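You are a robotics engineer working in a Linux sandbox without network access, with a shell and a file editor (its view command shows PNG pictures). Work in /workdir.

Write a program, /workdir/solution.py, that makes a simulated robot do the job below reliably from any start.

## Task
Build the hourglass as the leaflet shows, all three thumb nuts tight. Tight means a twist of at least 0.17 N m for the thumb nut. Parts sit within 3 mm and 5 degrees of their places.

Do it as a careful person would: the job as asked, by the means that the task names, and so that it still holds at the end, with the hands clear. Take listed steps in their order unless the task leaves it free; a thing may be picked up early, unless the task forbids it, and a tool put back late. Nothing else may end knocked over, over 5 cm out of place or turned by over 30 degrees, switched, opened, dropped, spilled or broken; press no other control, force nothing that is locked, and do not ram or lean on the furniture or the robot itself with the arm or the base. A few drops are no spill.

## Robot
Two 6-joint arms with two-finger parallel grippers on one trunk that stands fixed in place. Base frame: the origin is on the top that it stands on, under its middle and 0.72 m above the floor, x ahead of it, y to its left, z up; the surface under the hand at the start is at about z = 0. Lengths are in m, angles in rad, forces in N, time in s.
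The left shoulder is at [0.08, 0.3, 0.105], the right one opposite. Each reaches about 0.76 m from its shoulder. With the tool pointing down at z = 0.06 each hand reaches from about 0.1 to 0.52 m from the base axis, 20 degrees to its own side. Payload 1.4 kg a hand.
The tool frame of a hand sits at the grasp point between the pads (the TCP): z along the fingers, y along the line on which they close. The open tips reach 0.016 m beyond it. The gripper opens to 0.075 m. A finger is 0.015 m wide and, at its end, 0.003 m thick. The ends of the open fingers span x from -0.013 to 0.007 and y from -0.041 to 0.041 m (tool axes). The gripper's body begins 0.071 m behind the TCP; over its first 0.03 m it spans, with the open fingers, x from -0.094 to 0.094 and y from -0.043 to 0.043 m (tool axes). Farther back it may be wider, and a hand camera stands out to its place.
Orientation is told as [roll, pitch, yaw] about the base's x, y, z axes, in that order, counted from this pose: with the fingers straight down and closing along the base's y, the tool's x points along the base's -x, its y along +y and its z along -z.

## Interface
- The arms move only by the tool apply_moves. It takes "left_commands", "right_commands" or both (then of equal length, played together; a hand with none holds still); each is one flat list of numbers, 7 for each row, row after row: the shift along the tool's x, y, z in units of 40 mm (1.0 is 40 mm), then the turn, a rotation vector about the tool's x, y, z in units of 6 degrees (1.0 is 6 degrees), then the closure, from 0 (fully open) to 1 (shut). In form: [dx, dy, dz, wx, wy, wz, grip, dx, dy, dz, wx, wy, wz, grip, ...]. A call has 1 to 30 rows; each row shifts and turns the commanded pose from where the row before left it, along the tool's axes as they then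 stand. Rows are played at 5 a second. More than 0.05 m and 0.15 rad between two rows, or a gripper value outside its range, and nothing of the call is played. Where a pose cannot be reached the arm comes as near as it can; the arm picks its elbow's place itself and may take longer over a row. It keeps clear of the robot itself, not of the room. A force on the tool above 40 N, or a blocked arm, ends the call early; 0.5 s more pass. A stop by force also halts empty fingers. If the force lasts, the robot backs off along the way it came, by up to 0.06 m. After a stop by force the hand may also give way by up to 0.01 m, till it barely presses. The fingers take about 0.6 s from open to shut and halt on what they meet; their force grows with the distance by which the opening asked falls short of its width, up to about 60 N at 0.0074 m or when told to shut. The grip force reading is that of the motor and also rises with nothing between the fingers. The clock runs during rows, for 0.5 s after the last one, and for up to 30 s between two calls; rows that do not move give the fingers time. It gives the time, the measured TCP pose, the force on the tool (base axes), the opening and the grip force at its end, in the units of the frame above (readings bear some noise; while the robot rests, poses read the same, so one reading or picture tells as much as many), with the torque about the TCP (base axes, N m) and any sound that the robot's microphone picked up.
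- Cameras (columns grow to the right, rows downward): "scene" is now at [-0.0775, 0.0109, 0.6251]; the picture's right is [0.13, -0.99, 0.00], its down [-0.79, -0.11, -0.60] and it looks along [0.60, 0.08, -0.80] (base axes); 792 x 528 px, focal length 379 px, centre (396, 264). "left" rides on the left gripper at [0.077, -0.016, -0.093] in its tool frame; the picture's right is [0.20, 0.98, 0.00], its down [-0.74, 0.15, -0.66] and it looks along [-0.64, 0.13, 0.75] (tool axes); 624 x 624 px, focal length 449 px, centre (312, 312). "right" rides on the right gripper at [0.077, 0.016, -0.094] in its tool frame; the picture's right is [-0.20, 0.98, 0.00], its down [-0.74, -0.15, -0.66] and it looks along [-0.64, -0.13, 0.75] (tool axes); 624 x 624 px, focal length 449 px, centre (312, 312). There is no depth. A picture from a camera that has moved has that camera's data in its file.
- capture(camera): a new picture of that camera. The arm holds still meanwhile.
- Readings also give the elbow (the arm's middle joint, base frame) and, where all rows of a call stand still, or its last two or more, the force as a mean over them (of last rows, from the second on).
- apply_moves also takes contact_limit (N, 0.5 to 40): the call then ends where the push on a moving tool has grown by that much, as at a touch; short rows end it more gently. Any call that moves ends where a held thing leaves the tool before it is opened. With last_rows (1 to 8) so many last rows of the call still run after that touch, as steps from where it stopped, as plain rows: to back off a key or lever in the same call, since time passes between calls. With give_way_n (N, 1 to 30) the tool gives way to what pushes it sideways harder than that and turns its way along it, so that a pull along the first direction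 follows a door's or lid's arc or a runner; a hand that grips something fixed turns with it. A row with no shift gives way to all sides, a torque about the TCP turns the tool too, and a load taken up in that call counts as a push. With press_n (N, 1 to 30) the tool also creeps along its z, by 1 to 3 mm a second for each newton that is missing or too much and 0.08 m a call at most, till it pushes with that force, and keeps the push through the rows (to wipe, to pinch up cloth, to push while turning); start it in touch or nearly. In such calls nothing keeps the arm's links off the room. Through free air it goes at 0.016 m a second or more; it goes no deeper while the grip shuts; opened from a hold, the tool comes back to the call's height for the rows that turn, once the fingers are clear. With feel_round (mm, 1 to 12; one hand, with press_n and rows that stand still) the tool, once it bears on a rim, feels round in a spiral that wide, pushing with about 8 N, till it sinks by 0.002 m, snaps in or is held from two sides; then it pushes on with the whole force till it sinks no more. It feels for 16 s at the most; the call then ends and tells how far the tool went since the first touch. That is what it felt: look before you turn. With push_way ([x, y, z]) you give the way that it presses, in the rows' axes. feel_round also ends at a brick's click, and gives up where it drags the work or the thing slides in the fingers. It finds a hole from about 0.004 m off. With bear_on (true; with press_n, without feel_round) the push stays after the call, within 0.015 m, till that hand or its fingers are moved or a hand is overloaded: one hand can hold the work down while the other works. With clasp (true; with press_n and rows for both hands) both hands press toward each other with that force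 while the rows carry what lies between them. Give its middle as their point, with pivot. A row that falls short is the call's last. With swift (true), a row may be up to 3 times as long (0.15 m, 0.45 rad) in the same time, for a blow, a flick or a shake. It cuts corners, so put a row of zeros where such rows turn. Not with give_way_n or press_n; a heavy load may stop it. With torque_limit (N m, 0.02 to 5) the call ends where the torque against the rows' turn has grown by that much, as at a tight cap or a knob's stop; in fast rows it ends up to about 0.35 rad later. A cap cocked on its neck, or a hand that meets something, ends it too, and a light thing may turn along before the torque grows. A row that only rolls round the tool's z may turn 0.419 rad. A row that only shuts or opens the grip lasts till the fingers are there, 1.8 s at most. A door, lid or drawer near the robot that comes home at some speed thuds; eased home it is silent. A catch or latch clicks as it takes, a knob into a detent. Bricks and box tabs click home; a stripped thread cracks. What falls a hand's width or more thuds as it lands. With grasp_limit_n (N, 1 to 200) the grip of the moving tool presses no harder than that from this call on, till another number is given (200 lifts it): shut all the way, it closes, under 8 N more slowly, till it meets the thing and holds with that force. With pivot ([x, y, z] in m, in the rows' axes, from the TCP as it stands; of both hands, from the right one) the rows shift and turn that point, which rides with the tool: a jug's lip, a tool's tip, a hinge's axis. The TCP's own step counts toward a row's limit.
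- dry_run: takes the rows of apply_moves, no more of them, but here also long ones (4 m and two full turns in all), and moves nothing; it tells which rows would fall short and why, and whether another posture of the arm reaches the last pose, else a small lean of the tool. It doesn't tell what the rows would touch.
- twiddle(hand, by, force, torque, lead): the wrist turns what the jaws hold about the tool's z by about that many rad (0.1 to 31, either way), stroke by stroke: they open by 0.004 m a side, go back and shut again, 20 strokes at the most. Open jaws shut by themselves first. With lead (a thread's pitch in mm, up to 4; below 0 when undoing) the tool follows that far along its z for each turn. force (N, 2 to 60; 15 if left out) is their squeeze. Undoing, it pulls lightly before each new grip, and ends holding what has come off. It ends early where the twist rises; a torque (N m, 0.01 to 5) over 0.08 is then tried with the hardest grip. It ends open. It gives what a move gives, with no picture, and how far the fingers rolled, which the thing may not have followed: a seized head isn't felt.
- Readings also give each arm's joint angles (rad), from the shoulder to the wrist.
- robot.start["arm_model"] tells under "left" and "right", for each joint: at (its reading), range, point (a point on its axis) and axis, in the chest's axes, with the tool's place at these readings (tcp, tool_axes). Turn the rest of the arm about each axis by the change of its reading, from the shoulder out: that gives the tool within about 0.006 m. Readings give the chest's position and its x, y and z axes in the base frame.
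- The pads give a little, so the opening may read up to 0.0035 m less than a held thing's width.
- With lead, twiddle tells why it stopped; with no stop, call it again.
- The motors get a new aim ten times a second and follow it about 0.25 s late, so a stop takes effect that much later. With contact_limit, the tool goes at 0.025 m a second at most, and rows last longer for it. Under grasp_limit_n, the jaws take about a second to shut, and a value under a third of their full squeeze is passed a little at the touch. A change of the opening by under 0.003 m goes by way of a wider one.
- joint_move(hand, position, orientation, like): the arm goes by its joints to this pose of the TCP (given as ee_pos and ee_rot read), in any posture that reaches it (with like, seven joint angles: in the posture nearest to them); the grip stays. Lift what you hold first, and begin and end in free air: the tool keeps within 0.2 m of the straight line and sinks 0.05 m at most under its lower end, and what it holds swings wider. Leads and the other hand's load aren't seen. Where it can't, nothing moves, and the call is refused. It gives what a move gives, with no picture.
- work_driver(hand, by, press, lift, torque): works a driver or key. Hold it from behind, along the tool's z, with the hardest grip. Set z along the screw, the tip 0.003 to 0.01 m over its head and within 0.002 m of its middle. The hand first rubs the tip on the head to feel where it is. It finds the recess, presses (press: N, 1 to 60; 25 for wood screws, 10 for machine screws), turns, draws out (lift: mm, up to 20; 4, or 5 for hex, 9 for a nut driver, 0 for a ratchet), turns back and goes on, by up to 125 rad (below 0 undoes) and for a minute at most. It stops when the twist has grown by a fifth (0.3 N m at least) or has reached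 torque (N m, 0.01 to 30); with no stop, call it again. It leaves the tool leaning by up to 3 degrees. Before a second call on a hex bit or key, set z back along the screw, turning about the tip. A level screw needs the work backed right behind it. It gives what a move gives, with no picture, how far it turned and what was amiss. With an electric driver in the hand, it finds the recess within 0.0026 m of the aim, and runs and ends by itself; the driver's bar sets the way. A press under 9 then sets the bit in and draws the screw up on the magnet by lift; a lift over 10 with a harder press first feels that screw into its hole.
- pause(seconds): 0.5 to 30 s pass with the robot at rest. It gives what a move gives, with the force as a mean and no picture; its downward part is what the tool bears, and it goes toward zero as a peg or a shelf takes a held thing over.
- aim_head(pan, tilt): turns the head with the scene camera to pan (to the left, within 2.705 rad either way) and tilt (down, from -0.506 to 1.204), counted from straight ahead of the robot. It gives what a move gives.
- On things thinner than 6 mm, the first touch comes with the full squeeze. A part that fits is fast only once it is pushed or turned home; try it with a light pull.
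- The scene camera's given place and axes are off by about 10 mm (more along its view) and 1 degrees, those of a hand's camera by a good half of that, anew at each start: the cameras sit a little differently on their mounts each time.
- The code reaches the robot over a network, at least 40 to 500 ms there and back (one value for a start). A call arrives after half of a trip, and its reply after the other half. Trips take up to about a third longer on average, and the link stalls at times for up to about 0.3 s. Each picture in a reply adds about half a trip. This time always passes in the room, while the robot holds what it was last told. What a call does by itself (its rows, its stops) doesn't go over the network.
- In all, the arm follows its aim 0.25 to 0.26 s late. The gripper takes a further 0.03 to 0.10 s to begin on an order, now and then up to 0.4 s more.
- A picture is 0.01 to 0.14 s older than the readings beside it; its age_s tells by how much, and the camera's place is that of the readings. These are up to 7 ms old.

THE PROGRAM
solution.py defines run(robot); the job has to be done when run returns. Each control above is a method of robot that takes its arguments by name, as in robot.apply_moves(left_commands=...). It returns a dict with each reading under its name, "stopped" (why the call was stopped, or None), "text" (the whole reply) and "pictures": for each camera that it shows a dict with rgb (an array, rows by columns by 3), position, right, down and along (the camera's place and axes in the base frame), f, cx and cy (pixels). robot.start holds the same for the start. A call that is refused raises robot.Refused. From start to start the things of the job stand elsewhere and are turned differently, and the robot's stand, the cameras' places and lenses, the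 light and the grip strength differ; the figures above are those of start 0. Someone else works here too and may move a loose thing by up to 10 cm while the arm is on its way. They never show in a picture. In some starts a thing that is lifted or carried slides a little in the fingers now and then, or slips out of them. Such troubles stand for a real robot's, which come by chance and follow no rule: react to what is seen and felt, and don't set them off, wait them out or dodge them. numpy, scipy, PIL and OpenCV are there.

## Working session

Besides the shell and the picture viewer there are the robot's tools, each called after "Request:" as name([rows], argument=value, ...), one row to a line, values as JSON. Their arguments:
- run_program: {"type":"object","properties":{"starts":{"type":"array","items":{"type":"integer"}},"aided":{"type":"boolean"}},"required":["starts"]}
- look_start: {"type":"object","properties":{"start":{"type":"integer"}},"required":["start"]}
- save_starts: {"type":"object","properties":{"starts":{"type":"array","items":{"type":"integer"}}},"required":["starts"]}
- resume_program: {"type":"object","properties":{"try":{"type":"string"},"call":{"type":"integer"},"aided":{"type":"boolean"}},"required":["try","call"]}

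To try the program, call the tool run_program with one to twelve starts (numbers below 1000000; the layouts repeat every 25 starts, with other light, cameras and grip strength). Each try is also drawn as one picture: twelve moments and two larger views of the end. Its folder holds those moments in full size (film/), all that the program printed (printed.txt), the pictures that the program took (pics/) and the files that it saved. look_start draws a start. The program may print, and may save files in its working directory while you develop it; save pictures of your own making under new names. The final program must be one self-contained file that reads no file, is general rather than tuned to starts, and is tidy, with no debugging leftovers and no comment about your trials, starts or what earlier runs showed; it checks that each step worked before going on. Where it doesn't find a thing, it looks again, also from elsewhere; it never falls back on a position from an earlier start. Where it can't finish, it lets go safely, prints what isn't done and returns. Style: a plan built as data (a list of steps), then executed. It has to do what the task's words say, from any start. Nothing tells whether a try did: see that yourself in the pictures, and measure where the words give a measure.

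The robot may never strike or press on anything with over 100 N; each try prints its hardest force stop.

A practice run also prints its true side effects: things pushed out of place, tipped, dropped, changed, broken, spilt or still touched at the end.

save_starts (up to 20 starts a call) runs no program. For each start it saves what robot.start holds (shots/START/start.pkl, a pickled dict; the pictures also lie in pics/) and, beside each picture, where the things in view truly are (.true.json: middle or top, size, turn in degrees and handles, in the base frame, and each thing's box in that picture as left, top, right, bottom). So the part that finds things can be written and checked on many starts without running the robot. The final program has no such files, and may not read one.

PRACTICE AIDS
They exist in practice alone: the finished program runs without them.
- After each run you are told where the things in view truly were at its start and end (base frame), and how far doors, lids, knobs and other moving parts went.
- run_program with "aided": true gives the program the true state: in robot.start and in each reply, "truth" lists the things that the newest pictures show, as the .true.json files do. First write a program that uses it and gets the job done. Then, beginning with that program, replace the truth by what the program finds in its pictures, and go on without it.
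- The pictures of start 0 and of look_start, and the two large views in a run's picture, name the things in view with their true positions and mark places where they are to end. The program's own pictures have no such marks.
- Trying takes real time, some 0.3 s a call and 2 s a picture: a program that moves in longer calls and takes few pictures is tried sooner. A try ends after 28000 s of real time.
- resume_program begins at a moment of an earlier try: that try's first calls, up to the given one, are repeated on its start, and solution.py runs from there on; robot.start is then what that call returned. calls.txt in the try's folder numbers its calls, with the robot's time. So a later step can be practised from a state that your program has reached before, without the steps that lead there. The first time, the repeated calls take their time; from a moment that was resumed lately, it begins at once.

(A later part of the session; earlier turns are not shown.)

```bash
cd /workdir; cat src/70_world* src/50_est*
```

```text
# ------------------------------------------------------------------- world

INVENTORY = [FOOT, TOP, LEAFLET, BOARD, PLANT, BULB] + 3 * [COLUMN, COLLAR, NUT] + 2 * [CORK]
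SCENERY = (LEAFLET, BOARD, PLANT)
SCENERY_MARGIN = 8 * MM
WALL_BEHIND_LEAFLET = 0.21


def model_doubt(shape):
    """How far the best fit of a shape's model may lie from the truth."""
    return doubt(4, 4, 1.5, 1.5) if shape in SCENERY else doubt(0.15, 0.3, 0.15, 0.1)


def spread_of(shape):
    """How far from the foot a thing of this shape is looked for."""
    return 0.6 if shape.radius < 0.05 else 0.9


@dataclass
class Rest:
    """A way in which a shape can rest on the table, and how exactly it does."""
    pose: np.ndarray
    sigmas: np.ndarray


def upright_rests(shape):
    if shape in (BULB, COLUMN):
        return [Rest(shift(z=BOARD_HEIGHT * (shape is COLUMN)), doubt(0, 5, 0.2))]
    period, count = {FOOT: (120, 20), TOP: (120, 15), LEAFLET: (180, 40),
                     BOARD: (180, 18)}.get(shape, (0, 1))
    return [Rest(turn(Z, i * period * DEG / count), doubt(0, 0.1, 0.05, period / count))
            for i in range(count)]


def fallen_rests(shape):
    """Lying on its side; the bulb may also lean, and a nut may lie on its dome."""
    if shape not in (BULB, COLUMN, COLLAR, NUT):
        return []
    pivot = 0.03 if shape is BULB else shape.height / 2
    yaws = np.arange(0, 360 if shape in (BULB, NUT) else 180, 12 if shape.height > 0.1 else 20)
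    tilts = {BULB: [(90, 2), (50, 12)]}.get(shape, [(90, 2)])
    rests = [Rest(shift(z=shape.radius) @ turn(Z, yaw * DEG) @ turn(Y, tilt * DEG) @ shift(z=-pivot),
                  doubt(0, 2 + spread / 4, spread, 8))
             for yaw in yaws for tilt, spread in tilts]
    if shape is NUT:
        rests.append(Rest(shift(z=shape.height) @ POINT_DOWN, doubt(0, 1, 10)))
    return rests


class World:
    """The robot, the things about it, and what its cameras tell of them."""

    scenery_margin = SCENERY_MARGIN

    def __init__(self, robot):
        self.robot = robot
        self.estimate = Estimate()
        self.base, self.head = Anchor(self.estimate), Anchor(self.estimate)
        self.arms = {side: Arm(self.estimate, side, robot.start) for side in ("left", "right")}
        self.cameras = {side: arm.camera for side, arm in self.arms.items()}
        self.cameras["scene"] = Frame(self.head, np.eye(4), doubt(7, 14, 0.7, 0.7))
        self.things = [Thing(self.base, shape) for shape in INVENTORY]
        self.foot, self.top, self.leaflet, self.board, self.plant, self.bulb = self.things[:6]
        self.bench = []     # where parts were found
        self.table_tones = {}
        self.pictures = 0
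        self.eye = self.picture = None

    def all_of(self, shape):
        return [thing for thing in self.things if thing.shape is shape]

    def found(self):
        return [thing for thing in self.things if thing.found]

    def loose(self, shape):
        return [thing for thing in self.all_of(shape) if thing.found and not thing.fitted]

    def assembly(self):
        return [self.foot] + [thing for thing in self.things if thing.fitted and thing.found]

    def sees(self, thing):
        return thing.seen_at == self.pictures

    def sees_assembly(self):
        return any(self.sees(thing) for thing in self.assembly())

    def padding(self, thing):
        """Room to leave about a thing for what is not known of it."""
        return self.scenery_margin if thing.shape in SCENERY else 0.0 if thing.seen_near else 4 * MM

    @contextlib.contextmanager
    def keeping_from_scenery(self, margin):
        self.scenery_margin = margin
        try:
            yield
        finally:
            self.scenery_margin = SCENERY_MARGIN

    def wall(self):
        """The plane of the wall behind the leaflet, as a normal and an offset."""
        if not self.leaflet.found:
            return np.array([0, 0, 0, 1.0])
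        front = self.leaflet.pose
        return np.r_[front[:3, 1], WALL_BEHIND_LEAFLET - front[:3, 1] @ front[:3, 3]]

    def look(self, eye, things=None):
        """Takes a picture and refines these things, or all that it shows."""
        self.take_in(eye, self.robot.capture(camera=eye)["pictures"][eye], things)

    def take_in(self, eye, shot, things=None):
        self.eye, self.picture = eye, Picture(shot)
        self.pictures += 1
        if eye == "scene":
            self.head.pose = shot_pose(shot)
        else:
            self.arms[eye].read_shot(shot)
            self.find_fingertips(self.arms[eye])
        self.learn_table_tone()
        unsure = [thing for thing in things or self.found() if not self.observe(thing, True)]
        if self.bulb.fitted and self.foot in unsure and not any(
                self.sees(thing) and thing.shape in (COLLAR, COLUMN) for thing in self.assembly()):
            self.follow_assembly()
        for thing in unsure:
            self.observe(thing)

    def find_fingertips(self, arm):
        """Learns from the open fingers in the picture how the camera sits on the hand."""
        if arm.knows_tips or arm.gap < FULL_GAP - MM:
            return
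        sighting = Matcher(self.picture, OPEN_FINGERS).fit(arm.tips.pose_in(self.camera),
                                                           arm.tips.covariance_in(self.camera))
        if sighting.support > 0.75:
            arm.tips.measure(self.camera, *sighting.softened(doubt(0.1, 0.2, 1.5, 1.5)))
            arm.knows_tips = True

    @property
    def camera(self):
        return self.cameras[self.eye]

    def learn_table_tone(self):
        spots = np.array(list(itertools.product(np.arange(0.1, 0.55, 0.02),
                                                np.arange(-0.55, 0.55, 0.02), [0])))
        spots = carry(inverse(self.camera.pose), spots)
        spots = spots[self.matcher(None).visible(spots)]
        tones = self.table_tones.setdefault(self.eye, [])
        if len(spots) > 60:
            x, y = self.picture.project(spots).astype(int).T
            tone = self.picture.tone[y, x]
            tone = tone[(tone[:, 2] > 4.2) & (tone[:, 0] > -0.3)]
            if len(tone) > 30:
                tones.append(np.median(tone[tone[:, 0] <= np.median(tone[:, 0]) + 0.02], axis=0))
        self.picture.table_tone = np.median(tones or [[-0.1, -0.03, 4.8]], axis=0)

    def matcher(self, shape, but=None):
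        """A matcher for the last picture that knows what stands in the way."""
        screens = [(solid, thing.pose, 0.3 * MM) for thing in self.found() if thing is not but
                   for solid in thing.shape.solids]
        for side, arm in self.arms.items():
            own = side == self.eye
            margin = 0.5 * MM if own else 2.5 * MM if arm.held else 10 * MM
            screens += [(solid, arm.frames[link] @ local, margin)
                        for name, link, local, solid in arm.body(arm.gap)
                        if not own or name in ("tip", "finger", "palm")]
        camera = self.camera.pose
        intos = [inverse(pose) @ camera for _, pose, _ in screens]
        return Matcher(self.picture, shape,
                       [(solid, into, (solid.centre - into[:3, 3]) @ into[:3, :3], margin)
                        for (solid, _, margin), into in zip(screens, intos)])

    def observe(self, thing, only_if_sure=False):
        """Fits the thing to the last picture; gives whether it was there, or None if hidden."""
        ends = carry(thing.pose_in(self.camera), np.outer([0, 0.5, 1], [0, 0, thing.shape.height]))
        if not self.picture.shows(ends, -100).any():
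            return None
        if self.eye != "scene" and not thing.seen_near and only_if_sure:
            thing.loosen(thing.leeway())
        pose, rows = thing.looks(self.camera)
        covariance = (rows @ self.estimate.covariance @ rows.T
                      + np.diag(model_doubt(thing.shape) ** 2))
        stir = twist_axes(thing.parent.pose_in(self.camera)) @ thing.leeway()
        matcher = self.matcher(thing.shape, thing)
        stirred = self.foot if thing.fitted and not self.sees_assembly() else thing
        in_hand = thing.parent is self.camera.parent
        for scale in (1,) if stirred.fitted else (1, 5):
            sighting = matcher.fit(pose, covariance + scale ** 2 * stir @ stir.T)
            surprise = sighting.surprise(pose, covariance) if sighting.points else np.inf
            convincing = sighting.convincing(thing.shape, strictly=scale > 1 and not in_hand)
            if only_if_sure and not (convincing and sighting.support > SURE and surprise < 25):
                return None
            expected = (in_hand or thing.shape is FOOT) and surprise < 25
            if convincing or expected and sighting.plausible():
                if surprise > 40:
                    stirred.loosen(3 * scale * stirred.leeway())
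                self.accept(thing, sighting)
                return True
            if sighting.shown < 0.6 and not in_hand:
                return None
        thing.misses += 1
        return False

    def follow_assembly(self):
        """Finds the foot by the outline of all that is on it, in case it has been shifted."""
        foot, camera, was = self.foot, self.camera, self.foot.local

        def fit(sigmas):
            outlines = [self.matcher(thing.shape, thing).outline(thing.pose_in(camera))[:3]
                        for thing in self.assembly()]
            pose, stir = foot.pose_in(camera), twist_axes(inverse(camera.pose)) * sigmas
            return Matcher(self.picture, Silhouette(outlines, pose)).fit(
                pose, foot.covariance_in(camera) + stir @ stir.T)

        unmoved = fit(doubt(1, 0, 0, 1))
        if unmoved.points < 50 or unmoved.support > 0.65:
            return
        for sigmas in (doubt(8, 0, 0, 8), doubt(15, 0, 0, 15), doubt(45, 0, 0, 25))[:2 + foot.misses]:
            foot.local = camera.pose @ fit(sigmas).pose
            moved, foot.local = fit(doubt(3, 0, 0, 5)), was
            if moved.points >= 50 and moved.support > max(unmoved.support + 0.15, 0.62):
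                foot.loosen(2 * sigmas)
                return foot.measure(camera, *moved.softened(doubt(1, 1, 1, 1)))

    def forget(self, thing):
        stood = thing.found and thing.parent is self.base and thing.sightings > 2
        thing.missed_at = thing.pose if stood else None
        thing.put(self.base, None, np.zeros(6))
        thing.misses, thing.fitted = 0, False
        for other in self.things:
            if other.parent is thing and not other.fitted:
                self.forget(other)

    def accept(self, thing, sighting):
        thing.measure_looks(self.camera, *sighting.softened(model_doubt(thing.shape)))
        thing.misses, thing.seen_at = 0, self.pictures
        thing.sightings += 1
        if self.eye != "scene" and not thing.seen_near and thing.shape not in SCENERY:
            self.bench.append(thing.middle)
        thing.seen_near |= self.eye != "scene"

    def in_reach(self, spots, spread=0.6):
        """Which places, within the spread of the foot, could hold a part.

        What lies beyond the plant belongs to the next workplace.
        """
        near = np.min([norm(spots[:, :2] - arm.base[:2]) for arm in self.arms.values()], 0)
        inside = (near < 0.85) & (spots[:, 0] > -0.12)
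        if self.foot.found:
            inside &= norm(spots[:, :2] - self.foot.middle[:2]) < spread
        if self.leaflet.found:
            front = self.leaflet.pose
            inside &= (spots[:, :2] - front[:2, 3]) @ front[:2, 1] > -WALL_BEHIND_LEAFLET - 0.03
        if self.plant.found and self.foot.found:
            parts = [thing.middle for thing in self.found() if thing.shape not in SCENERY]
            away = unit((self.plant.middle - np.mean(parts, 0))[:2])
            inside &= (spots[:, :2] - self.plant.middle[:2]) @ away < 0.07
        return inside

    def is_taken(self, shape, pose):
        """Whether something else is known to be where this would be."""
        middle = (pose @ shift(z=min(shape.height / 2, 0.03)))[:3, 3]
        robot = [(arm.base, 0.075) for arm in self.arms.values()] + [(np.zeros(3), 0.06)]
        if any(norm(middle[:2] - centre[:2]) < radius for centre, radius in robot):
            return True
        for thing in self.found():
            local = carry(inverse(thing.pose), middle[None])[0]
            if thing.shape is BOARD:
                if shape in (CORK, TOP, FOOT) and (abs(local[:2]) < [0.09, 0.07]).all():
                    return True
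            elif shape not in SCENERY:
                balls = thing.shape.balls
                room = 0.5 * min(shape.radius, 0.06)
                if ((norm(balls[:, :3] - local) < balls[:, 3] + room).any()
                        or thing.shape is TOP and norm(local[:2]) < TOP.radius):
                    return True
        return False

    def discover(self, shape, fallen=False, around=None):
        """Searches the last picture for things of this shape that are not found yet."""
        wanted = [thing for thing in self.all_of(shape) if thing.local is None]
        rests = fallen_rests(shape) if fallen else upright_rests(shape)
        if not wanted or not rests:
            return
        camera = self.camera.pose
        table = inverse(camera)
        size = 3 * TILE if shape is LEAFLET else TILE
        tiles = np.array(list(itertools.product(np.arange(-0.08, 0.9, size),
                                                np.arange(-0.96, 1.0, size), [0])))
        useful = self.in_reach(tiles, spread_of(shape)) & self.picture.shows(carry(table, tiles), -40)
        if around is not None:
            useful &= norm(tiles[:, :2] - around[:2]) < 0.16
        sightings = []
        for pose, rest in self.candidates(shape, rests, table, tiles[useful, :2], size):
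            sigmas = twist_axes(table) * (rest.sigmas + doubt(5, 3, 0.7))
            sighting = self.matcher(shape).fit(pose, sigmas @ sigmas.T)
            if sighting.convincing(shape, strictly=True):
                sightings.append((self.merit(shape, sighting), sighting, rest))
        for merit, sighting, rest in sorted(sightings, key=lambda entry: -entry[0]):
            pose = self.camera.pose @ sighting.pose
            level = rest.pose.copy()
            if fallen:
                level = turn(Z, heading(pose[:3, 2]) - heading(rest.pose[:3, 2])) @ rest.pose
            elif rest.sigmas[5]:
                level = turn(Z, heading(pose[:3, 0]))
            level[:2, 3] = pose[:2, 3]
            if (wanted and merit > 0 and not self.is_taken(shape, pose)
                    and self.is_borne(shape, pose, 5 * MM)
                    and self.in_reach(pose[None, :3, 3], np.inf)[0]):
                thing = wanted.pop(0)
                thing.put(self.base, level, rest.sigmas * [1, 1, 1, 1, 1, 3] + doubt(50))
                thing.seen_near, thing.sightings = False, 0
                self.accept(thing, sighting)
                if self.is_false(thing):
                    self.forget(thing)
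                    wanted.append(thing)
                elif shape in (COLLAR, COLUMN) and fallen and self.points_inward(thing):
                    thing.turn_over()

    def points_inward(self, thing):
        """Whether its upper end lies toward the nearer arm."""
        ways = [thing.middle - arm.base for arm in self.arms.values()]
        return min(ways, key=norm) @ thing.pose[:3, 2] < 0

    def is_false(self, thing):
        """Whether it has turned out to be a thing found before, or to rest on nothing."""
        for other in self.all_of(thing.shape):
            if other is not thing and other.found and other.sightings >= thing.sightings:
                apart = (other.middle - thing.middle) @ thing.pose[:3, :3]
                if norm(apart[:2]) < 11 * MM and abs(apart[2]) < 11 * MM + thing.shape.height / 3:
                    return True
        return not self.is_borne(thing.shape, thing.pose, 0.0)

    def is_borne(self, shape, pose, slack):
        """Whether a part so posed stands on the table or the board, or leans on the leaflet."""
        if shape is COLUMN and lean(pose) < 20 * DEG:
            return -5 * MM - slack < pose[2, 3] < BOARD_HEIGHT + 6 * MM + slack
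        if shape is BULB and 20 * DEG < lean(pose) < 72 * DEG and self.leaflet.found:
            upper = balls_of(shape, inverse(self.leaflet.pose) @ pose)[4:]
            gap = (LEAFLET.solids[0].distance(upper[:, :3]) - upper[:, 3]).min()
            return abs(gap - 3 * MM) < 15 * MM + slack
        return True

    def candidates(self, shape, rests, table, tiles, size):
        """A few promising (pose, rest) for the shape, well apart from each other."""
        matcher = Matcher(self.picture, shape)
        if shape in (FOOT, TOP):
            discs = Matcher(self.picture, DISC).scan(table, upright_rests(DISC), tiles, size, 2)
            tiles = [(inverse(table) @ pose)[:2, 3] for _, pose, _ in discs[:6]]
            scored = matcher.scan(table, rests, tiles, 0.012, 2)
        else:
            level = 8 if shape is LEAFLET else 4 if len(rests) > 1 else 2
            scored = matcher.scan(table, rests, tiles, size, level)
        screened, chosen = self.matcher(shape), []
        for score, pose, rest in scored[:150]:
            ends = carry(pose, np.outer([0.2, 0.8], [0, 0, shape.height]))
            if (score > 0.2 and len(chosen) < 10
                    and all(norm(ends - other).max() > 0.012 for _, _, other in chosen)
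                    and screened.visible(ends).any()
                    and self.is_borne(shape, inverse(table) @ pose, 15 * MM)
                    and not self.is_taken(shape, inverse(table) @ pose)):
                chosen.append((pose, rest, ends))
        return [(pose, rest) for pose, rest, _ in chosen]

    @staticmethod
    def merit(shape, sighting):
        """Above 0 for a sighting that is good enough to believe with no other evidence."""
        return sighting.support + 0.5 * sighting.tint - (0.6 if shape is BULB else 0.7)
# ---------------------------------------------------------------- estimate

class Estimate:
    """The joint covariance of small errors in all that is estimated."""

    def __init__(self):
        self.covariance = np.zeros((0, 0))
        self.members = []

    def enrol(self, member, sigmas):
        slot = slice(len(self.covariance), len(self.covariance) + len(sigmas))
        self.covariance = np.pad(self.covariance, (0, len(sigmas)))
        self.members.append(member)
        self.loosen(slot, sigmas)
        return slot

    def loosen(self, slot, sigmas, keep=1.0):
        """Adds doubt (deviations, or a matrix of them) after scaling what there was by keep."""
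        root = np.diag(sigmas) if np.ndim(sigmas) == 1 else sigmas
        keep = np.broadcast_to(keep, len(root))
        self.covariance[slot] *= keep[:, None]
        self.covariance[:, slot] *= keep
        self.covariance[slot, slot] += root @ root.T

    def replace(self, slot, rows):
        """Some errors become a linear function of all the present ones."""
        self.covariance[slot] = rows @ self.covariance
        self.covariance[:, slot] = self.covariance @ rows.T

    def fuse(self, misfit, information, pull=0.0):
        """Takes in a measurement; misfit() gives its Jacobian and residual."""
        total = np.zeros(len(self.covariance))
        for _ in range(3):
            rows, residual = misfit()
            linked = self.covariance @ rows.T
            gain = linked @ np.linalg.inv(np.eye(len(rows)) + information @ rows @ linked)
            step = gain @ (information @ (residual + rows @ total) + pull) - total
            total += step
            for member in self.members:
                member.correct(step[member.slot])
            if abs(step).max() < 0.004:
                break
        self.covariance -= gain @ information @ linked.T
        self.covariance = (self.covariance + self.covariance.T) / 2


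class Scalar:
    """One uncertain number."""

    def __init__(self, estimate, sigma):
        self.value, self.sigma = 0.0, sigma
        self.estimate, self.slot = estimate, estimate.enrol(self, [sigma])

    def correct(self, step):
        self.value += step[0]

    def drift(self, keep):
        self.value *= keep
        self.estimate.loosen(self.slot, [self.sigma * np.sqrt(1 - keep ** 2)], keep)


class Posed:
    """Anything with a pose in the base frame."""

    def pose_in(self, other):
        return inverse(other.pose) @ self.pose


class Anchor(Posed):
    """A frame whose pose is taken as exact."""

    def __init__(self, estimate):
        self.estimate, self.pose = estimate, np.eye(4)

    def jacobian(self):
        return np.zeros((6, len(self.estimate.covariance)))


class Frame(Posed):
    """A frame with an uncertain pose on its parent."""

    def __init__(self, parent, local, sigmas):
        self.estimate, self.parent, self.local = parent.estimate, parent, local
        self.slot = self.estimate.enrol(self, sigmas)

    @property
    def pose(self):
        return self.parent.pose @ self.local

    def correct(self, step):
        if self.local is not None:
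            self.local = nudge(self.local, step)

    def jacobian(self):
        """Its motion, as a twist about the base's origin, for each error."""
        rows = self.parent.jacobian()
        rows[:, self.slot] += twist_about(-self.pose[:3, 3]) @ twist_axes(self.parent.pose)
        return rows

    def jacobian_in(self, other):
        """Its motion about its own origin as another frame sees it."""
        return (twist_axes(other.pose).T @ twist_about(self.pose[:3, 3])
                @ (self.jacobian() - other.jacobian()))

    def covariance_in(self, other):
        rows = self.jacobian_in(other)
        return rows @ self.estimate.covariance @ rows.T

    def attach(self, parent):
        """From now on it moves with this parent."""
        self.estimate.replace(self.slot, self.jacobian_in(parent))
        self.parent, self.local = parent, self.pose_in(parent)

    def put(self, parent, local, sigmas):
        """Starts afresh from this pose."""
        self.parent, self.local = parent, local
        self.estimate.loosen(self.slot, sigmas, keep=0.0)

    def loosen(self, sigmas):
        self.estimate.loosen(self.slot, sigmas)

    def measure(self, other, pose, information, pull=0.0):
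        """Takes in that it has this pose in the other frame."""
        self.estimate.fuse(lambda: (self.jacobian_in(other), twist_to(pose, self.pose_in(other))),
                           information, pull)


def doubt(across=0.0, up=0.0, tilt=0.0, spin=0.0):
    """Standard deviations of a twist, from mm and degrees."""
    return np.array([across * MM, across * MM, up * MM, tilt * DEG, tilt * DEG, spin * DEG])


class Thing(Frame):
    """A part or a piece of the surroundings; its local pose is None until it is found."""

    def __init__(self, base, shape):
        super().__init__(base, None, np.zeros(6))
        self.shape = shape
        # How much larger than its model it looks, as a share.
        self.oversize = Scalar(self.estimate, 0.16 * MM / max(shape.radius, shape.height / 4))
        self.misses = 0       # pictures in a row that should have shown it and did not
        self.missed_at = None   # where it stood before it was lost from sight
        self.taken_from = self.let_go_at = None
        self.sightings = 0
        self.seen_at = -1     # the number of the last picture that showed it
        self.seen_near = False
        self.fitted = False   # whether it is in its place in the hourglass

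    @property
    def found(self):
        return self.local is not None and (not isinstance(self.parent, Thing) or self.parent.found)

    @property
    def pose(self):
        if self.local is None:
            raise Trouble(f"the {self.shape.name} has been lost from sight")
        return self.parent.pose @ self.local

    @property
    def middle(self):
        return (self.pose @ shift(z=self.shape.height / 2))[:3, 3]

    def looks(self, camera):
        """The pose at which its model would look like it, and that pose's Jacobian."""
        pose, rows = self.pose_in(camera), self.jacobian_in(camera)
        ray = (pose @ shift(z=self.shape.height / 2))[:3, 3]
        pose[:3, 3] -= self.oversize.value * ray
        rows[:3, self.oversize.slot] -= ray[:, None]
        return pose, rows

    def measure_looks(self, camera, seen, information, pull):
        def misfit():
            pose, rows = self.looks(camera)
            return rows, twist_to(seen, pose)

        self.oversize.drift(0.98)
        self.estimate.fuse(misfit, information, pull)

    def turn_over(self):
        """Calls the other end of a symmetrical part its underside."""
        self.local = self.local @ shift(z=self.shape.height) @ POINT_DOWN
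        self.loosen(doubt(2, 1, 1))

    def leeway(self):
        """How it may stir unseen, as a matrix of deviations in its parent's axes."""
        if isinstance(self.parent, Arm):
            in_the_pads = np.array([1.5 * MM, 0.3 * MM, 1.5 * MM, 0.7 * DEG, 2 * DEG, 0.7 * DEG])
            return twist_about(self.local[:3, 3] - PAD) * in_the_pads
        if isinstance(self.parent, Thing):
            return np.diag(doubt(0.7, 1.0, 0.7, 0.5))
        return np.diag(doubt(1.5, 0.02, 0.02, 1.0))
```

```bash
cd /workdir; cat src/85_grasp* src/90_scout*; sed -n 325,350p src/92_skills.py
```

```text
# ------------------------------------------------------------------ grasps

SPINS = np.arange(0, 360, 10) * DEG
HOVER = 60 * MM
REGRASP = 6.0   # the cost of setting a part down and taking it again
HAND_AXES = np.array([hand_axes(azimuth * DEG, tilt * DEG) @ turn(Z, roll * DEG)
                      for azimuth in range(0, 360, 15) for tilt in (12, 22, 32, 45, 60)
                      for roll in range(0, 360, 20)])
SHUT_FINGERS = np.array([[x, y * thickness, z] for y in (-1, 1) for back in (0, 1)
                         for z, least, thickness in np.linspace((16, -7, 3), (-12, -28, 7), 12)
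                         for x in [least if back else 7]]) * MM


@dataclass
class Grip:
    """A way to hold a part: the tool's pose in the part's frame, and the jaws' settings."""
    tool: np.ndarray
    width: float
    opening: float
    force: float
    penalty: float
    fits: bool = True   # whether it may serve to fit the part, not just to move it about
    lying_penalty: float = 0.0   # added when the part lies, so that its weight twists the pads


def pinches(width, opening, force, tilts, tip_heights, asides=(0,)):
    """Grips across an upright part, with the fingertips down to some heights (mm, degrees)."""
    grips = []
    for tilt, (rank, height), aside in itertools.product(tilts, enumerate(tip_heights), asides):
        tool = hand_axes(0, tilt * DEG)
        tool[:3, 3] = -tool[:3, :3] @ PAD + [0, aside * MM, 0]
        tool[2, 3] += height * MM - carry(tool, FINGERTIPS[1].corners)[:, 2].min()
        grips.append(Grip(tool, width * MM, opening * MM, force,
                          0.3 * rank + abs(tilt - 27) / 60))
    return grips


def clasps(width, opening, force, tilts, height, short, fits=True, skews=(0,)):
    """Grips for a lying part, at a height on its axis, with the pads so far short of the axis."""
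    return [Grip(shift(z=height * MM) @ hand_axes(0, tilt * DEG) @ turn(Z, askew * DEG)
                 @ shift(*-PAD - short * MM * UP),
                 width * MM, opening * MM, force, 1.5 + abs(askew) / 12, fits)
            for tilt, askew in itertools.product(tilts, skews)]


def in_view(grips):
    """Lets only such grips fit a part as show the hand's camera the rod below it."""
    depths = np.arange(0, 100, 2) * MM
    for grip in grips:
        rod = carry(inverse(grip.tool @ camera_mount("left")), -np.outer(depths, UP))
        depth = depths[(abs(rod[:, :2]) < 0.67 * rod[:, 2:]).all(1)].max(initial=0)
        grip.fits = depth >= 26 * MM
        grip.penalty += grip.fits * 8 * np.exp(-depth / (20 * MM))
    return grips


GRIPS = {
    CORK: pinches(40, 58, 10, (-30, -22, -15, 0, 12, 20, 27, 34, 40, 45), (2.5,)),
    BULB: ([replace(grip, lying_penalty=15)
            for grip in pinches(24, 46, 36, (20, 27, 35, 45, 60, 75), (142,))]
           + clasps(56, 70, 32, (30, 45, 60, 75, 90, 105, 120, -45, -60, -75, -90), 123, -3, False)
           + clasps(56, 70, 32, (75, 90, 105, 120, 135, -60, -75, -90), 29, -3, False)
           + [grip for height in (123, 29) for grip in clasps(
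               56, 70, 32, (60, 75, 90, 105, 120, -60, -75, -90, -105), height, -3, False, (-22, 22))]),
    COLLAR: in_view(pinches(19.6, 40, 35, (-15, 0, 12, 20, 27, 34, 42, 55, 65), (13,))
                    + clasps(19.6, 40, 35, (40, 60, 75, 90, 105, 125), 15, 3)),
    COLUMN: in_view(pinches(16, 38, 48, (20, 27, 35, 45, 55), (32, 44, 58))
                    + pinches(16, 38, 48, (27, 45, 60, 75), (75, 95))
                    + clasps(16, 38, 48, (45, 60, 75, 90, 105, 125), 36, 4)
                    + clasps(16, 38, 48, (45, 60, 75, 90, 105, 125), 80, 4)),
    TOP: pinches(53, 72, 45, (12, 17, 22, 27, 33), (3,), (41.5, -41.5)),
    NUT: in_view(pinches(24, 44, 15, (-15, 0, 12, 17, 22, 27, 33, 45, 55), (2,))
                 + clasps(24, 44, 15, (40, 60, 75, 90, 110, -135), 9, 1)),
}
STROKE_STEP = 5 * DEG
STROKE_GRIPS = pinches(24, 40, 20, (12, 17, 22, 27, 33, 45), (3,))


@dataclass
class Seat:
    """Where a part belongs on the foot, and the ways by which it can be brought there."""
    shape: Shape
    pose: np.ndarray
    ways: list              # each a list of shifts from the seat, ending with none
    entry: float            # the height above the seat at which it must be in line
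    slides: bool = False    # whether it may slide down the last stretch by itself
    mate: Shape = None      # the loose part, fitted before, that it must be in line with


@dataclass
class Approach:
    """Postures that lead the hand to a part or a seat."""
    cost: float
    postures: np.ndarray = None
    spin: float = 0.0
    way: np.ndarray = None


@dataclass
class Pick:
    """Which arm takes which part, and how."""
    cost: float
    arm: Arm = None
    part: Thing = None
    grip: Grip = None
    approach: Approach = None


def cheapest(options):
    return min(options, key=lambda option: option.cost)


def stations(corners, step=20 * MM):
    """Points along a broken line."""
    corners = np.array(corners, float)
    return np.vstack([corners[0]] + [np.linspace(a, b, int(norm(b - a) / step) + 2)[1:]
                                     for a, b in zip(corners, corners[1:])])


def posture_costs(room, tools, reserve=0.0):
    """Postures for tool poses, and a cost that is infinite where they can't be taken.

    The reserve is an angle to keep from the joints' limits for what is not known yet.
    """
    joints, spare = room.arm.solve(tools)
    spare = spare - reserve
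    usable = spare > 0.03
    clear = np.zeros(spare.shape)
    if usable.any():
        clear[usable] = room.clearance(joints[usable])
    costs = 8 * np.exp(-np.maximum(clear, 0) / (5 * MM)) + 3 * np.exp(-abs(spare) / 0.1)
    return joints, np.where(usable & (clear > 0.5 * MM), costs, np.inf)


def pick_approaches(world, arm, part, grip):
    """For each spin about the part's axis, the way down to this grip."""
    spins, penalty = SPINS, grip.penalty
    if abs(part.pose[2, 2]) < 0.9:
        spins = heading(part.pose[2]) + np.r_[-30:31:10, 150:211:10] * DEG
        penalty += grip.lying_penalty
    grasps = part.pose @ turn(Z, spins) @ grip.tool
    summit = max(carry(part.pose, solid.corners)[:, 2].max() for solid in part.shape.solids)
    hover = max(HOVER, summit - grasps[0, 2, 3] + 35 * MM)
    room = Room(world, arm, grip.opening, touched=[part])
    joints, costs = posture_costs(room, shift(z=np.linspace(hover, 0, 5)) @ grasps[:, None])
    costs = costs.max(1) + 6 * abs(grasps[:, 2, 1]) + penalty
    return [Approach(*entry) for entry in zip(costs, joints, spins)]


def seat_approaches(world, arm, part, in_hand, gap, seat, spins, reserve):
    """For each spin about the seat's axis, the best way to bring a held part there."""
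    room = Room(world, arm, gap, (part, in_hand), grazed=world.assembly())
    best = [Approach(np.inf)] * len(spins)
    for rank, way in enumerate(seat.ways):
        way = stations(way, 12 * MM if seat.slides else 20 * MM)
        poses = shift(*way.T) @ (seat.pose @ turn(Z, spins))[:, None]
        joints, costs = posture_costs(room, world.foot.pose @ poses @ inverse(in_hand), reserve)
        costs = np.maximum.accumulate(costs, 1) + 0.2 * (rank > 0)
        threaded = seat.entry - min(22 * MM, 0.6 * part.shape.height)
        may_stop = way[:, 2] < threaded if seat.slides else norm(way) < 1e-9
        costs = np.where(may_stop, costs + way[:, 2] / (25 * MM), np.inf)
        for i, end in enumerate(costs.argmin(1)):
            if costs[i, end] < best[i].cost:
                best[i] = Approach(costs[i, end], joints[i, :end + 1], spins[i], way[:end + 1])
    return best


def seat_spins(shape):
    return np.arange(3) * 120 * DEG if shape is TOP else SPINS


def fitting_costs(world, arm, part, grip, seat):
    """For each spin about the seat's axis, how hard it is to fit a part held by this grip."""
    if not grip.fits:
        return np.full(len(SPINS), np.inf)
    landings = seat_approaches(world, arm, part, inverse(grip.tool), grip.width + 8 * MM, seat,
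                               SPINS, 0.03)
    return np.array([landing.cost for landing in landings])


class Places:
    """Free places on the table, where a part can be set down to be taken in another way."""

    def __init__(self, world, part):
        self.world, self.part, shape = world, part, part.shape
        bench = Solid([[x + aside, y - aside, z] for x, y, _ in world.bench + [world.foot.middle]
                       for z in (-1, 1) for aside in (-0.02, 0.02)])
        spots = np.array(list(itertools.product(np.arange(0, 0.6, 0.02),
                                                np.arange(-0.7, 0.7, 0.02), [0])))
        reach = np.min([norm(spots - arm.base) for arm in world.arms.values()], 0)
        spots = spots[(bench.distance(spots) < 0.02) & (reach > 0.2) & (reach < 0.5)]
        balls = np.vstack([HEAD_POLE] + [balls_of(thing.shape, thing.pose)
                                         for thing in world.found() if thing is not part])
        room = (norm(spots[:, None, :2] - balls[:, :2]) - balls[:, 3]).min(1) - shape.radius
        chosen = []
        for i in np.argsort(-room):
            if room[i] > 25 * MM and (norm(spots[chosen] - spots[i]) > 0.07).all():
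                chosen.append(i)
        rests = [np.eye(4)]
        if shape not in (CORK, TOP):
            rests += [shift(z=shape.radius) @ turn(Z, yaw) @ turn(Y, np.pi / 2)
                      @ shift(z=-shape.height / 2) for yaw in np.arange(0, 360, 30) * DEG]
        places = [(shift(*spots[i]) @ rest, 3 * np.exp(-room[i] / 0.05) + lean(rest))
                  for i, rest in itertools.product(chosen[:16], rests)]
        if part.taken_from is not None and lean(part.taken_from) < 5 * DEG:
            places.append((part.taken_from, 3.0))
        self.poses = np.reshape([pose @ turn(Z, SPINS[::2]) for pose, _ in places],
                                (-1, len(SPINS) // 2, 4, 4))
        self.penalties = np.array([penalty for _, penalty in places])

    def reaching(self, arm, in_hand, gap):
        """For each place and spin, the cost of holding the part there."""
        room = Room(self.world, arm, gap, (self.part, in_hand), touched=[self.part])
        tools = self.poses @ inverse(in_hand)
        level = abs(tools[..., 2, 1]) < 0.25
        costs = np.full(level.shape, np.inf)
        costs[level] = posture_costs(room, shift(z=[0, HOVER]) @ tools[level][:, None])[1].max(1)
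        return costs + self.penalties[:, None]

    def onward(self, seat):
        """What it costs to get the part to the seat from each (arm, grip), and from each place."""
        holds = list(itertools.product(self.world.arms.values(), GRIPS[seat.shape]))
        lying = self.poses[:, 0, 2, 2] < 0.9
        table = np.array([self.reaching(arm, inverse(grip.tool), grip.opening).min(1)
                          + grip.penalty + lying * grip.lying_penalty for arm, grip in holds])
        from_holds = direct = np.array([fitting_costs(self.world, arm, self.part, grip, seat).min()
                                        for arm, grip in holds])
        for _ in range(3):
            from_places = (table + from_holds[:, None]).min(0) + REGRASP
            from_holds = np.minimum(direct, (table + from_places).min(1, initial=np.inf))
        return from_holds, from_places


def choose_pick(world, parts, seat, by_table=False):
    """The pick that serves best for both taking and fitting, maybe by way of the table."""
    best = Pick(np.inf)
    onward = Places(world, parts[0]).onward(seat)[0] if by_table else None
    for i, (arm, grip) in enumerate(itertools.product(world.arms.values(), GRIPS[seat.shape])):
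        picks = [(part, pick) for part in parts if norm(part.middle - arm.base) < 0.8
                 and (grip.fits or by_table)
                 for pick in pick_approaches(world, arm, part, grip) if pick.cost < best.cost]
        if not picks:
            continue
        costs = onward[[i]] if by_table else fitting_costs(world, arm, picks[0][0], grip, seat)
        for part, pick in picks:
            fitting = costs
            if seat.shape is TOP and not by_table:
                fitting = costs[abs(wrap(SPINS - pick.spin, 120 * DEG)) < 5 * DEG]
            best = cheapest([best, Pick(pick.cost + fitting.min(), arm, part, grip, pick)])
    return best


def choose_push(world, shape, start, goal, touched, gap=0.0):
    """The best way for a fingertip, or the shut pair, to push a round part along its floor.

    Gives the cost, the arm, and the tool's pose when it touches the part at the start.
    """
    way = unit((goal - start) * [1, 1, 0])
    tips = carry(HAND_AXES, SHUT_FINGERS)
    heights = tips[..., 2] - tips[..., 2].min(1, keepdims=True)
    ahead = tips @ way
    low = np.where(heights < 7.5 * MM, ahead, -1)
    weights = np.exp((low - low.max(1, keepdims=True)) / (0.7 * MM))[..., None]
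    front = (weights * tips).sum(1) / weights.sum(1)
    tools = HAND_AXES.copy()
    tools[:, :3, 3] = start - shape.radius * way - front
    tools[:, 2, 3] = start[2] + 2 * MM - tips[..., 2].min(1)
    tools = tools[np.where(heights < shape.height + 2 * MM, ahead, -1).max(1) < low.max(1) + MM]
    steps = stations([-8 * MM * way, (goal - start) * [1, 1, 0]], 40 * MM)
    if gap:
        tools = np.vstack([tools[side * tools[:, 2, 1] > -0.01] @ shift(y=side * (gap / 2 + MM))
                           for side in (1, -1)])
    options = []
    for arm in world.arms.values():
        room = Room(world, arm, gap, touched=touched, grazed=[world.foot])
        joints, costs = posture_costs(room, shift(*steps.T) @ tools[:, None])
        costs = costs.max(1) - 2 * np.exp(-sweep(joints[:, 0], arm.joints) / 0.05)
        above = arm.solve(shift(*over_start(shape, way)) @ tools)[0]
        costs[arm.guard_gaps(above - arm.errors[0]) < MM] = np.inf
        options.append((costs.min(), arm, tools[costs.argmin()]))
    return min(options, key=lambda option: option[0])


def over_start(shape, way):
    """The shift from where a push begins to where the fingers come down for it."""
    return (shape.height + 6 * MM) * UP - 14 * MM * way


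def choose_shove(world, part):
    """Where to push a part that lies too tight for taking, and with what gap; or None."""
    start, was, best, least = part.pose[:3, 3], part.local, None, np.inf
    balls = Room(world, world.arms["left"], 0.0, touched=[part]).balls["tip"]
    for gap, way in itertools.product((0.0, FULL_GAP), circle(18)):
        for length in np.arange(1, 5) * 35 * MM:
            goal = start + length * way
            path = stations([start, goal], 5 * MM) + 10 * MM * UP
            room = (norm(path[:, None] - balls[:, :3]) - balls[:, 3]).min()
            cost = choose_push(world, part.shape, start, goal, [part], gap)[0]
            cost += (length + gap) / (70 * MM)
            if cost >= least or room < part.shape.radius or goal[0] < -25 * MM:
                break
            part.local = shift(*length * way) @ was
            cost += min(pick.cost for arm in world.arms.values() for grip in GRIPS[part.shape]
< truncated 69 characters > grip))
            part.local = was
            if cost < least:
                best, least = (goal, gap), cost
    return best


def choose_press(world):
    """The arm and the tool's pose for putting the shut fingertips on the bulb's upper end."""
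    tips = carry(HAND_AXES, SHUT_FINGERS)
    heights = tips[..., 2] - tips[..., 2].min(1, keepdims=True)
    within = (heights < 10 * MM)[..., None]
    middles = (np.where(within, tips, 1).min(1) + np.where(within, tips, -1).max(1)) / 2
    tools = HAND_AXES.copy()
    tools[:, :3, 3] = world.top.middle - middles
    tools[:, 2, 3] = (world.bulb.pose @ shift(z=BULB.height))[2, 3] - tips[..., 2].min(1)
    options = []
    for arm in world.arms.values():
        room = Room(world, arm, 0.0, touched=[world.top], grazed=world.all_of(CORK) + [world.bulb])
        costs = posture_costs(room, shift(z=np.array([30 * MM, 0])) @ tools[:, None])[1].max(1)
        costs += 4 * lean(tools @ POINT_DOWN) + 3 * abs(tools[:, 2, 1])
        options.append((costs.min(), arm, tools[costs.argmin()]))
    cost, arm, tool = min(options, key=lambda option: option[0])
    if np.isinf(cost):
        raise Trouble("the fingers can't get at the bulb")
    return arm, tool


def choose_stroke(world, nut):
    """The arm, the grip and the spins, from first to last, that turn a nut farthest clockwise."""
    best, most = None, 15 * DEG
    for arm, grip in itertools.product(world.arms.values(), STROKE_GRIPS):
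        room = Room(world, arm, grip.opening, touched=[nut], grazed=[world.top])
        spins = heading(nut.middle - arm.base) + np.arange(18, -19, -1) * STROKE_STEP
        tools = shift(*nut.pose[:3, 3]) @ turn(Z, spins) @ grip.tool
        costs = posture_costs(room, shift(z=np.array([0, 12 * MM])) @ tools[:, None], 0.02)[1]
        free = costs.max(1) < 4.5
        for fits, run in itertools.groupby(range(len(spins)), free.item):
            run = spins[list(run)]
            if fits and run[0] - run[-1] - 4 * grip.penalty ** 2 > most:
                best, most = (arm, grip, run), run[0] - run[-1] - 4 * grip.penalty ** 2
    if best is None:
        raise Trouble("the hand has no room to turn the thumb nut")
    return best


def from_above(shape, x, y, z, entry, slides=False, mate=None):
    """A seat that is reached straight down from over the rods."""
    way = [(0, 0, ROD_TOP + 14 * MM - z), (0, 0, 0)]
    return Seat(shape, shift(x, y, z), [way], entry, slides, mate)


def between_rods(shape, z, entry, mate=None):
    """A seat in the foot's recess, reached from above or through a gap between the rods."""
    seat = from_above(shape, 0, 0, z, entry, mate=mate)
    low = entry + 14 * MM
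    seat.ways += [[(*-2 * rod, low), (0, 0, low), (0, 0, 0)] for rod in RODS]
    return seat


def in_gap(rod):
    """A place for a cork ring on the foot, in the gap opposite a rod."""
    ways = [[(*-out * rod, up * MM), (0, 0, 12 * MM), (0, 0, 0)]
            for out, up in ((0.6, 30), (0.8, 14), (0, 55))]
    return Seat(CORK, shift(*-1.08 * rod, FOOT_HEIGHT), ways, 0.0)


def on_rod(shape, rod, z):
    return from_above(shape, *RODS[rod], z, ROD_TOP - z, shape is not NUT)
# ---------------------------------------------------------------- scouting

CLEAR_RAYS = unit(np.array([[0, -0.28, 1], [0, -0.52, 1], [-0.4, -0.45, 1], [0.4, -0.45, 1]]))
SEARCH_ORDER = (FOOT, TOP, LEAFLET, PLANT, COLUMN, BOARD, BULB, CORK, COLLAR, NUT)
PARKED = np.array([0.0, -0.15, 1.3, 1.45, 0.0, 0.0])
TABLE_SPOTS = np.array(list(itertools.product(np.arange(-0.05, 0.85, 0.05),
                                              np.arange(-0.9, 0.9, 0.05), [0.01])))


class Scout:
    """Brings the cameras to where they can see what is needed."""

    def __init__(self, world, movers):
        self.world, self.movers = world, movers
        self.parked, self.calibrated, self.at_work = set(), set(), None
        self.hopes = np.ones(len(TABLE_SPOTS))   # that something there has been overlooked

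    def lift_hands(self):
        self.world.take_in("scene", self.world.robot.start["pictures"]["scene"])
        self.comb(SEARCH_ORDER[:4])
        for mover in self.movers.values():
            mover.rise()

    def survey(self):
        """Finds the parts, first with the head's camera and then from nearer by."""
        world = self.world
        self.sweep_head(SEARCH_ORDER[:7], (0.7, -0.7))
        for mover in self.movers.values():
            self.park(mover)
        self.sweep_head(SEARCH_ORDER, (-0.55, 0.1, 0.7))
        if not world.foot.found:
            self.search(FOOT)
        mover = self.nearest(world.foot.middle)
        with contextlib.suppress(Trouble):
            self.ready(next(other for other in self.movers.values() if other is not mover))
        self.ready(mover)
        for thing in world.found():
            if thing.found and not thing.seen_near and thing.shape not in SCENERY:
                if norm(thing.middle - mover.arm.base) < 0.75:
                    self.view(mover, thing.middle, 0.3, thing)
                    self.comb(SEARCH_ORDER)
        for thing in world.things:
            if not thing.found and thing.shape not in SCENERY:
                with contextlib.suppress(Trouble):
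                    self.search(thing.shape)

    def nearest(self, point):
        """The arm for looking at a point; one that is at work is preferred."""
        return min(self.movers.values(), key=lambda mover: norm(point - mover.arm.base)
                   + 0.1 * (mover in self.parked) - 0.15 * (mover in self.calibrated))

    def make_way(self, mover):
        for other in self.movers.values():
            if other is not mover:
                self.park(other)
        self.parked.discard(mover)
        self.at_work = mover

    def ready(self, mover):
        """Clears the other arm away, and learns this one's errors if they are not known."""
        self.make_way(mover)
        eyes = []
        for views in range(8 * (mover not in self.calibrated)):
            self.view(mover, self.world.foot.middle, 0.3, self.world.foot, eyes)
            self.comb(SEARCH_ORDER)
            if views >= 2 and mover.arm.knows_tips and self.world.sees(self.world.foot):
                self.calibrated.add(mover)
                break
            if not self.world.foot.found:
                break
        if mover not in self.calibrated:
            raise Trouble("the hand's camera doesn't make out the foot")

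    def park(self, mover):
        """Folds an arm up and turns it aside."""
        if mover in self.parked:
            return
        postures = np.tile(PARKED, (14, 1))
        postures[:, 0] = mover.arm.sign * np.arange(14) * 0.11
        clear = mover.room().clearance(postures)
        mover.travel(postures[(clear + 10 * MM * abs(postures[:, 0])).argmax()])
        self.parked.add(mover)

    def glance(self, point):
        """Looks at a point with the head's camera."""
        way = point - self.world.head.pose[:3, 3]
        self.world.robot.aim_head(pan=float(heading(way)),
                                  tilt=float(min(np.arctan2(-way[2], norm(way[:2])), 1.2)))
        self.world.look("scene")

    def sweep_head(self, shapes, pans):
        for pan in pans:
            self.world.robot.aim_head(pan=pan, tilt=0.9)
            self.world.look("scene")
            self.comb(shapes)

    def comb(self, shapes, fallen=(), around=None):
        """Forgets what is not where it was, and searches the last picture for these shapes."""
        world = self.world
        for thing in world.found():
            built_on = thing is world.foot and world.bulb.fitted
            if thing.parent is world.base and not built_on:
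                if thing.misses > min(thing.sightings - 1, 1) or world.is_false(thing):
                    world.forget(thing)
        for shape in shapes:
            columns = [thing.middle for thing in world.loose(COLUMN)]
            if shape is not BOARD:
                world.discover(shape, around=around)
            elif columns:
                world.discover(shape, around=np.median(columns, 0))
            if shape in fallen or shape is BULB and world.pictures > 3:
                world.discover(shape, True, around)
        spots = carry(inverse(world.camera.pose), TABLE_SPOTS)
        seen = world.matcher(None).visible(spots)
        self.hopes[seen] *= np.clip(1.3 * norm(spots[seen]) - 0.25, 0.15, 0.9)

    def view(self, mover, point, distance, thing=None, eyes=None):
        """Looks at a point with a hand's camera, from elsewhere than the eyes listed."""
        eyes = [] if eyes is None else eyes

        def dislike(rays):
            return 8 * (rays[:, 2] + 0.75) ** 2 + sum(
                9 * np.exp(-norm(rays - unit(point - eye)) / 0.4) for eye in eyes)

        gap = None if mover.arm.knows_tips else FULL_GAP
        posture = self.vantage(mover, point, distance, dislike, [thing], gap)
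        if posture is not None:
            self.make_way(mover)
            with contextlib.suppress(Barred):
                mover.travel(posture, gap)
        self.world.look(mover.arm.side)
        eyes.append(mover.arm.camera.pose[:3, 3])

    def watch(self, mover, point):
        """Brings the other hand's camera to see from the side what this hand does at a point."""
        view = unit((point - mover.arm.camera.pose[:3, 3]) * [1, 1, 0])

        def dislike(rays):
            return 30 * (rays @ view) ** 2 + 20 * (rays[:, 2] + 0.35) ** 2

        for other in self.calibrated - {mover}:
            posture = self.vantage(other, point, 0.22, dislike, [self.world.foot, mover.arm.held])
            if posture is not None:
                self.parked.discard(other)
                with contextlib.suppress(Trouble):
                    other.travel(posture)

    def eyes(self):
        """The cameras of the hands that are not parked, that of the hand at work first."""
        movers = [mover for mover in self.movers.values() if mover not in self.parked]
        return [mover.arm.side for mover in sorted(movers, key=lambda mover: mover is not self.at_work)]

    def vantage(self, mover, point, distance, dislike, things, gap=None):
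        """A posture from which the hand's camera sees the things at a point, if there is one."""
        arm = mover.arm
        axes, spots, sizes = np.indices((len(HAND_AXES), len(CLEAR_RAYS), 4)).reshape(3, -1)
        cameras, scales = (HAND_AXES @ arm.camera.local)[axes], 1.3 ** sizes
        rays = dot(cameras[:, :3, :3], CLEAR_RAYS[spots, None])
        cameras[:, :3, 3] = point - rays * distance * scales[:, None]
        tools = cameras @ inverse(arm.camera.local)
        postures, spare = arm.solve(tools)
        costs = (6 * scales + 2 * norm((postures - arm.joints) * LEVERS) + 2 * (spots > 0)
                 + dislike(rays) + 100 * np.maximum(0.2 - tools[:, 2, 3], 0) ** 1.5
                 + 10 * np.maximum(abs(postures[:, 0]) - 1.2, 0)
                 + np.where((spare > 0.08) & (tools[:, 2, 3] > 0.12), 0, np.inf))
        ranking = costs.argsort()[:np.isfinite(costs).sum()]
        for best in ranking[:300], ranking[300::len(ranking) // 600 + 1]:
            clear = mover.room(gap).clearance(postures[best]) if len(best) else np.zeros(1)
            if clear.max() > 8 * MM:
                break
        else:
            return None
        wanted = 20 * MM if mover in self.calibrated else 45 * MM
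        costs = costs[best] + 1000 * np.maximum(wanted - clear, 0) + 100 * (clear <= 8 * MM)
        screens = [(solid, other.pose) for other in self.world.found() if other not in things
                   for solid in other.shape.solids]
        screens += [(solid, other.frames[link] @ local) for other in self.world.arms.values()
                    if other.held for _, link, local, solid in other.body(other.gap)]
        for solid, pose in screens:
            local = carry(inverse(pose), np.vstack([point, cameras[best, :3, 3]]))
            costs += 4 * solid.crosses(local[0], local[1:], 8 * MM)
        return postures[best[costs.argmin()]]

    def search(self, shape, around=None):
        """Looks where it is most likely to be, until one more thing of this shape is found."""
        world = self.world
        missing = sum(not thing.found for thing in world.all_of(shape))
        self.hopes = np.maximum(self.hopes / self.hopes[world.in_reach(TABLE_SPOTS)].max(), 0.02)
        if around is not None:
            self.hopes += 10 * np.exp(-(norm(TABLE_SPOTS[:, :2] - around[:2]) / 0.12) ** 2)
        eyes = []
        for eye in 3 * ["hand"] * world.foot.found + 3 * ["head"] + 9 * ["hand"]:
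            spot = self.likeliest_spot(shape)
            if eye == "head":
                for mover in self.movers.values():
                    self.park(mover)
                self.glance(spot)
            else:
                self.view(self.nearest(spot), spot, 0.33, eyes=eyes)
            self.hopes[norm(TABLE_SPOTS - spot) < 0.1] *= 0.5
            self.comb(SEARCH_ORDER, fallen=[shape])
            if sum(not thing.found for thing in world.all_of(shape)) < missing:
                return
        raise Trouble(f"a {shape.name} is nowhere to be seen")

    def likeliest_spot(self, shape):
        world = self.world
        middle = np.mean(world.bench, 0) if world.bench else np.array([0.35, 0, 0])
        odds = (self.hopes * world.in_reach(TABLE_SPOTS, spread_of(shape))
                * np.exp(-(norm(TABLE_SPOTS - middle) / 0.3) ** 2))
        nearness = np.exp(-(norm(TABLE_SPOTS - TABLE_SPOTS[:, None]) / 0.1) ** 2)
        return TABLE_SPOTS[(nearness @ odds).argmax()]
            along_arc = np.eye(6)
            along_arc[:2, 2] = -arc[:2] / arc[2]
            scale = tolerance(0.4, 2, 4, 0.5 if part.shape is TOP else 15) @ along_arc
            LOG('line', norm(scale @ twist_to(goal, part.pose)), (scale @ twist_to(goal, part.pose)).round(1))
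            if norm(scale @ twist_to(goal, part.pose)) < enough:
                return -arc[2]
            tool = goal @ inverse(part.local)
            if lean(inverse(goal) @ part.pose) > 3 * DEG and arm.solve(shift(z=2 * MM) @ tool)[1] > 0:
                mover.glide(shift(z=2 * MM) @ tool, SLOW)
            mover.settle(tool, goal[:3, 3], scale)

    def release(self, mover, seat):
        """Lets the part go where it is; it should come to rest on the seat."""
        world, part = self.world, mover.arm.held
        mover.open_to(min(self.grip.width + 12 * MM, self.grip.opening))
        self.suppose_seated(mover.arm, seat)
        mover.withdraw()
        return part

    def suppose_seated(self, arm, seat):
        """The part has left the hand over the seat."""
        part, foot = arm.held, self.world.foot
        was, arm.held = part.pose_in(foot), None
        rest = turn(Z, heading(was[:3, 0]))
        rest[:3, 3] = *was[:2, 3], NUT_START if seat.shape is NUT else seat.pose[2, 3]
        threaded = seat.shape in (COLLAR, COLUMN, TOP, NUT)
```

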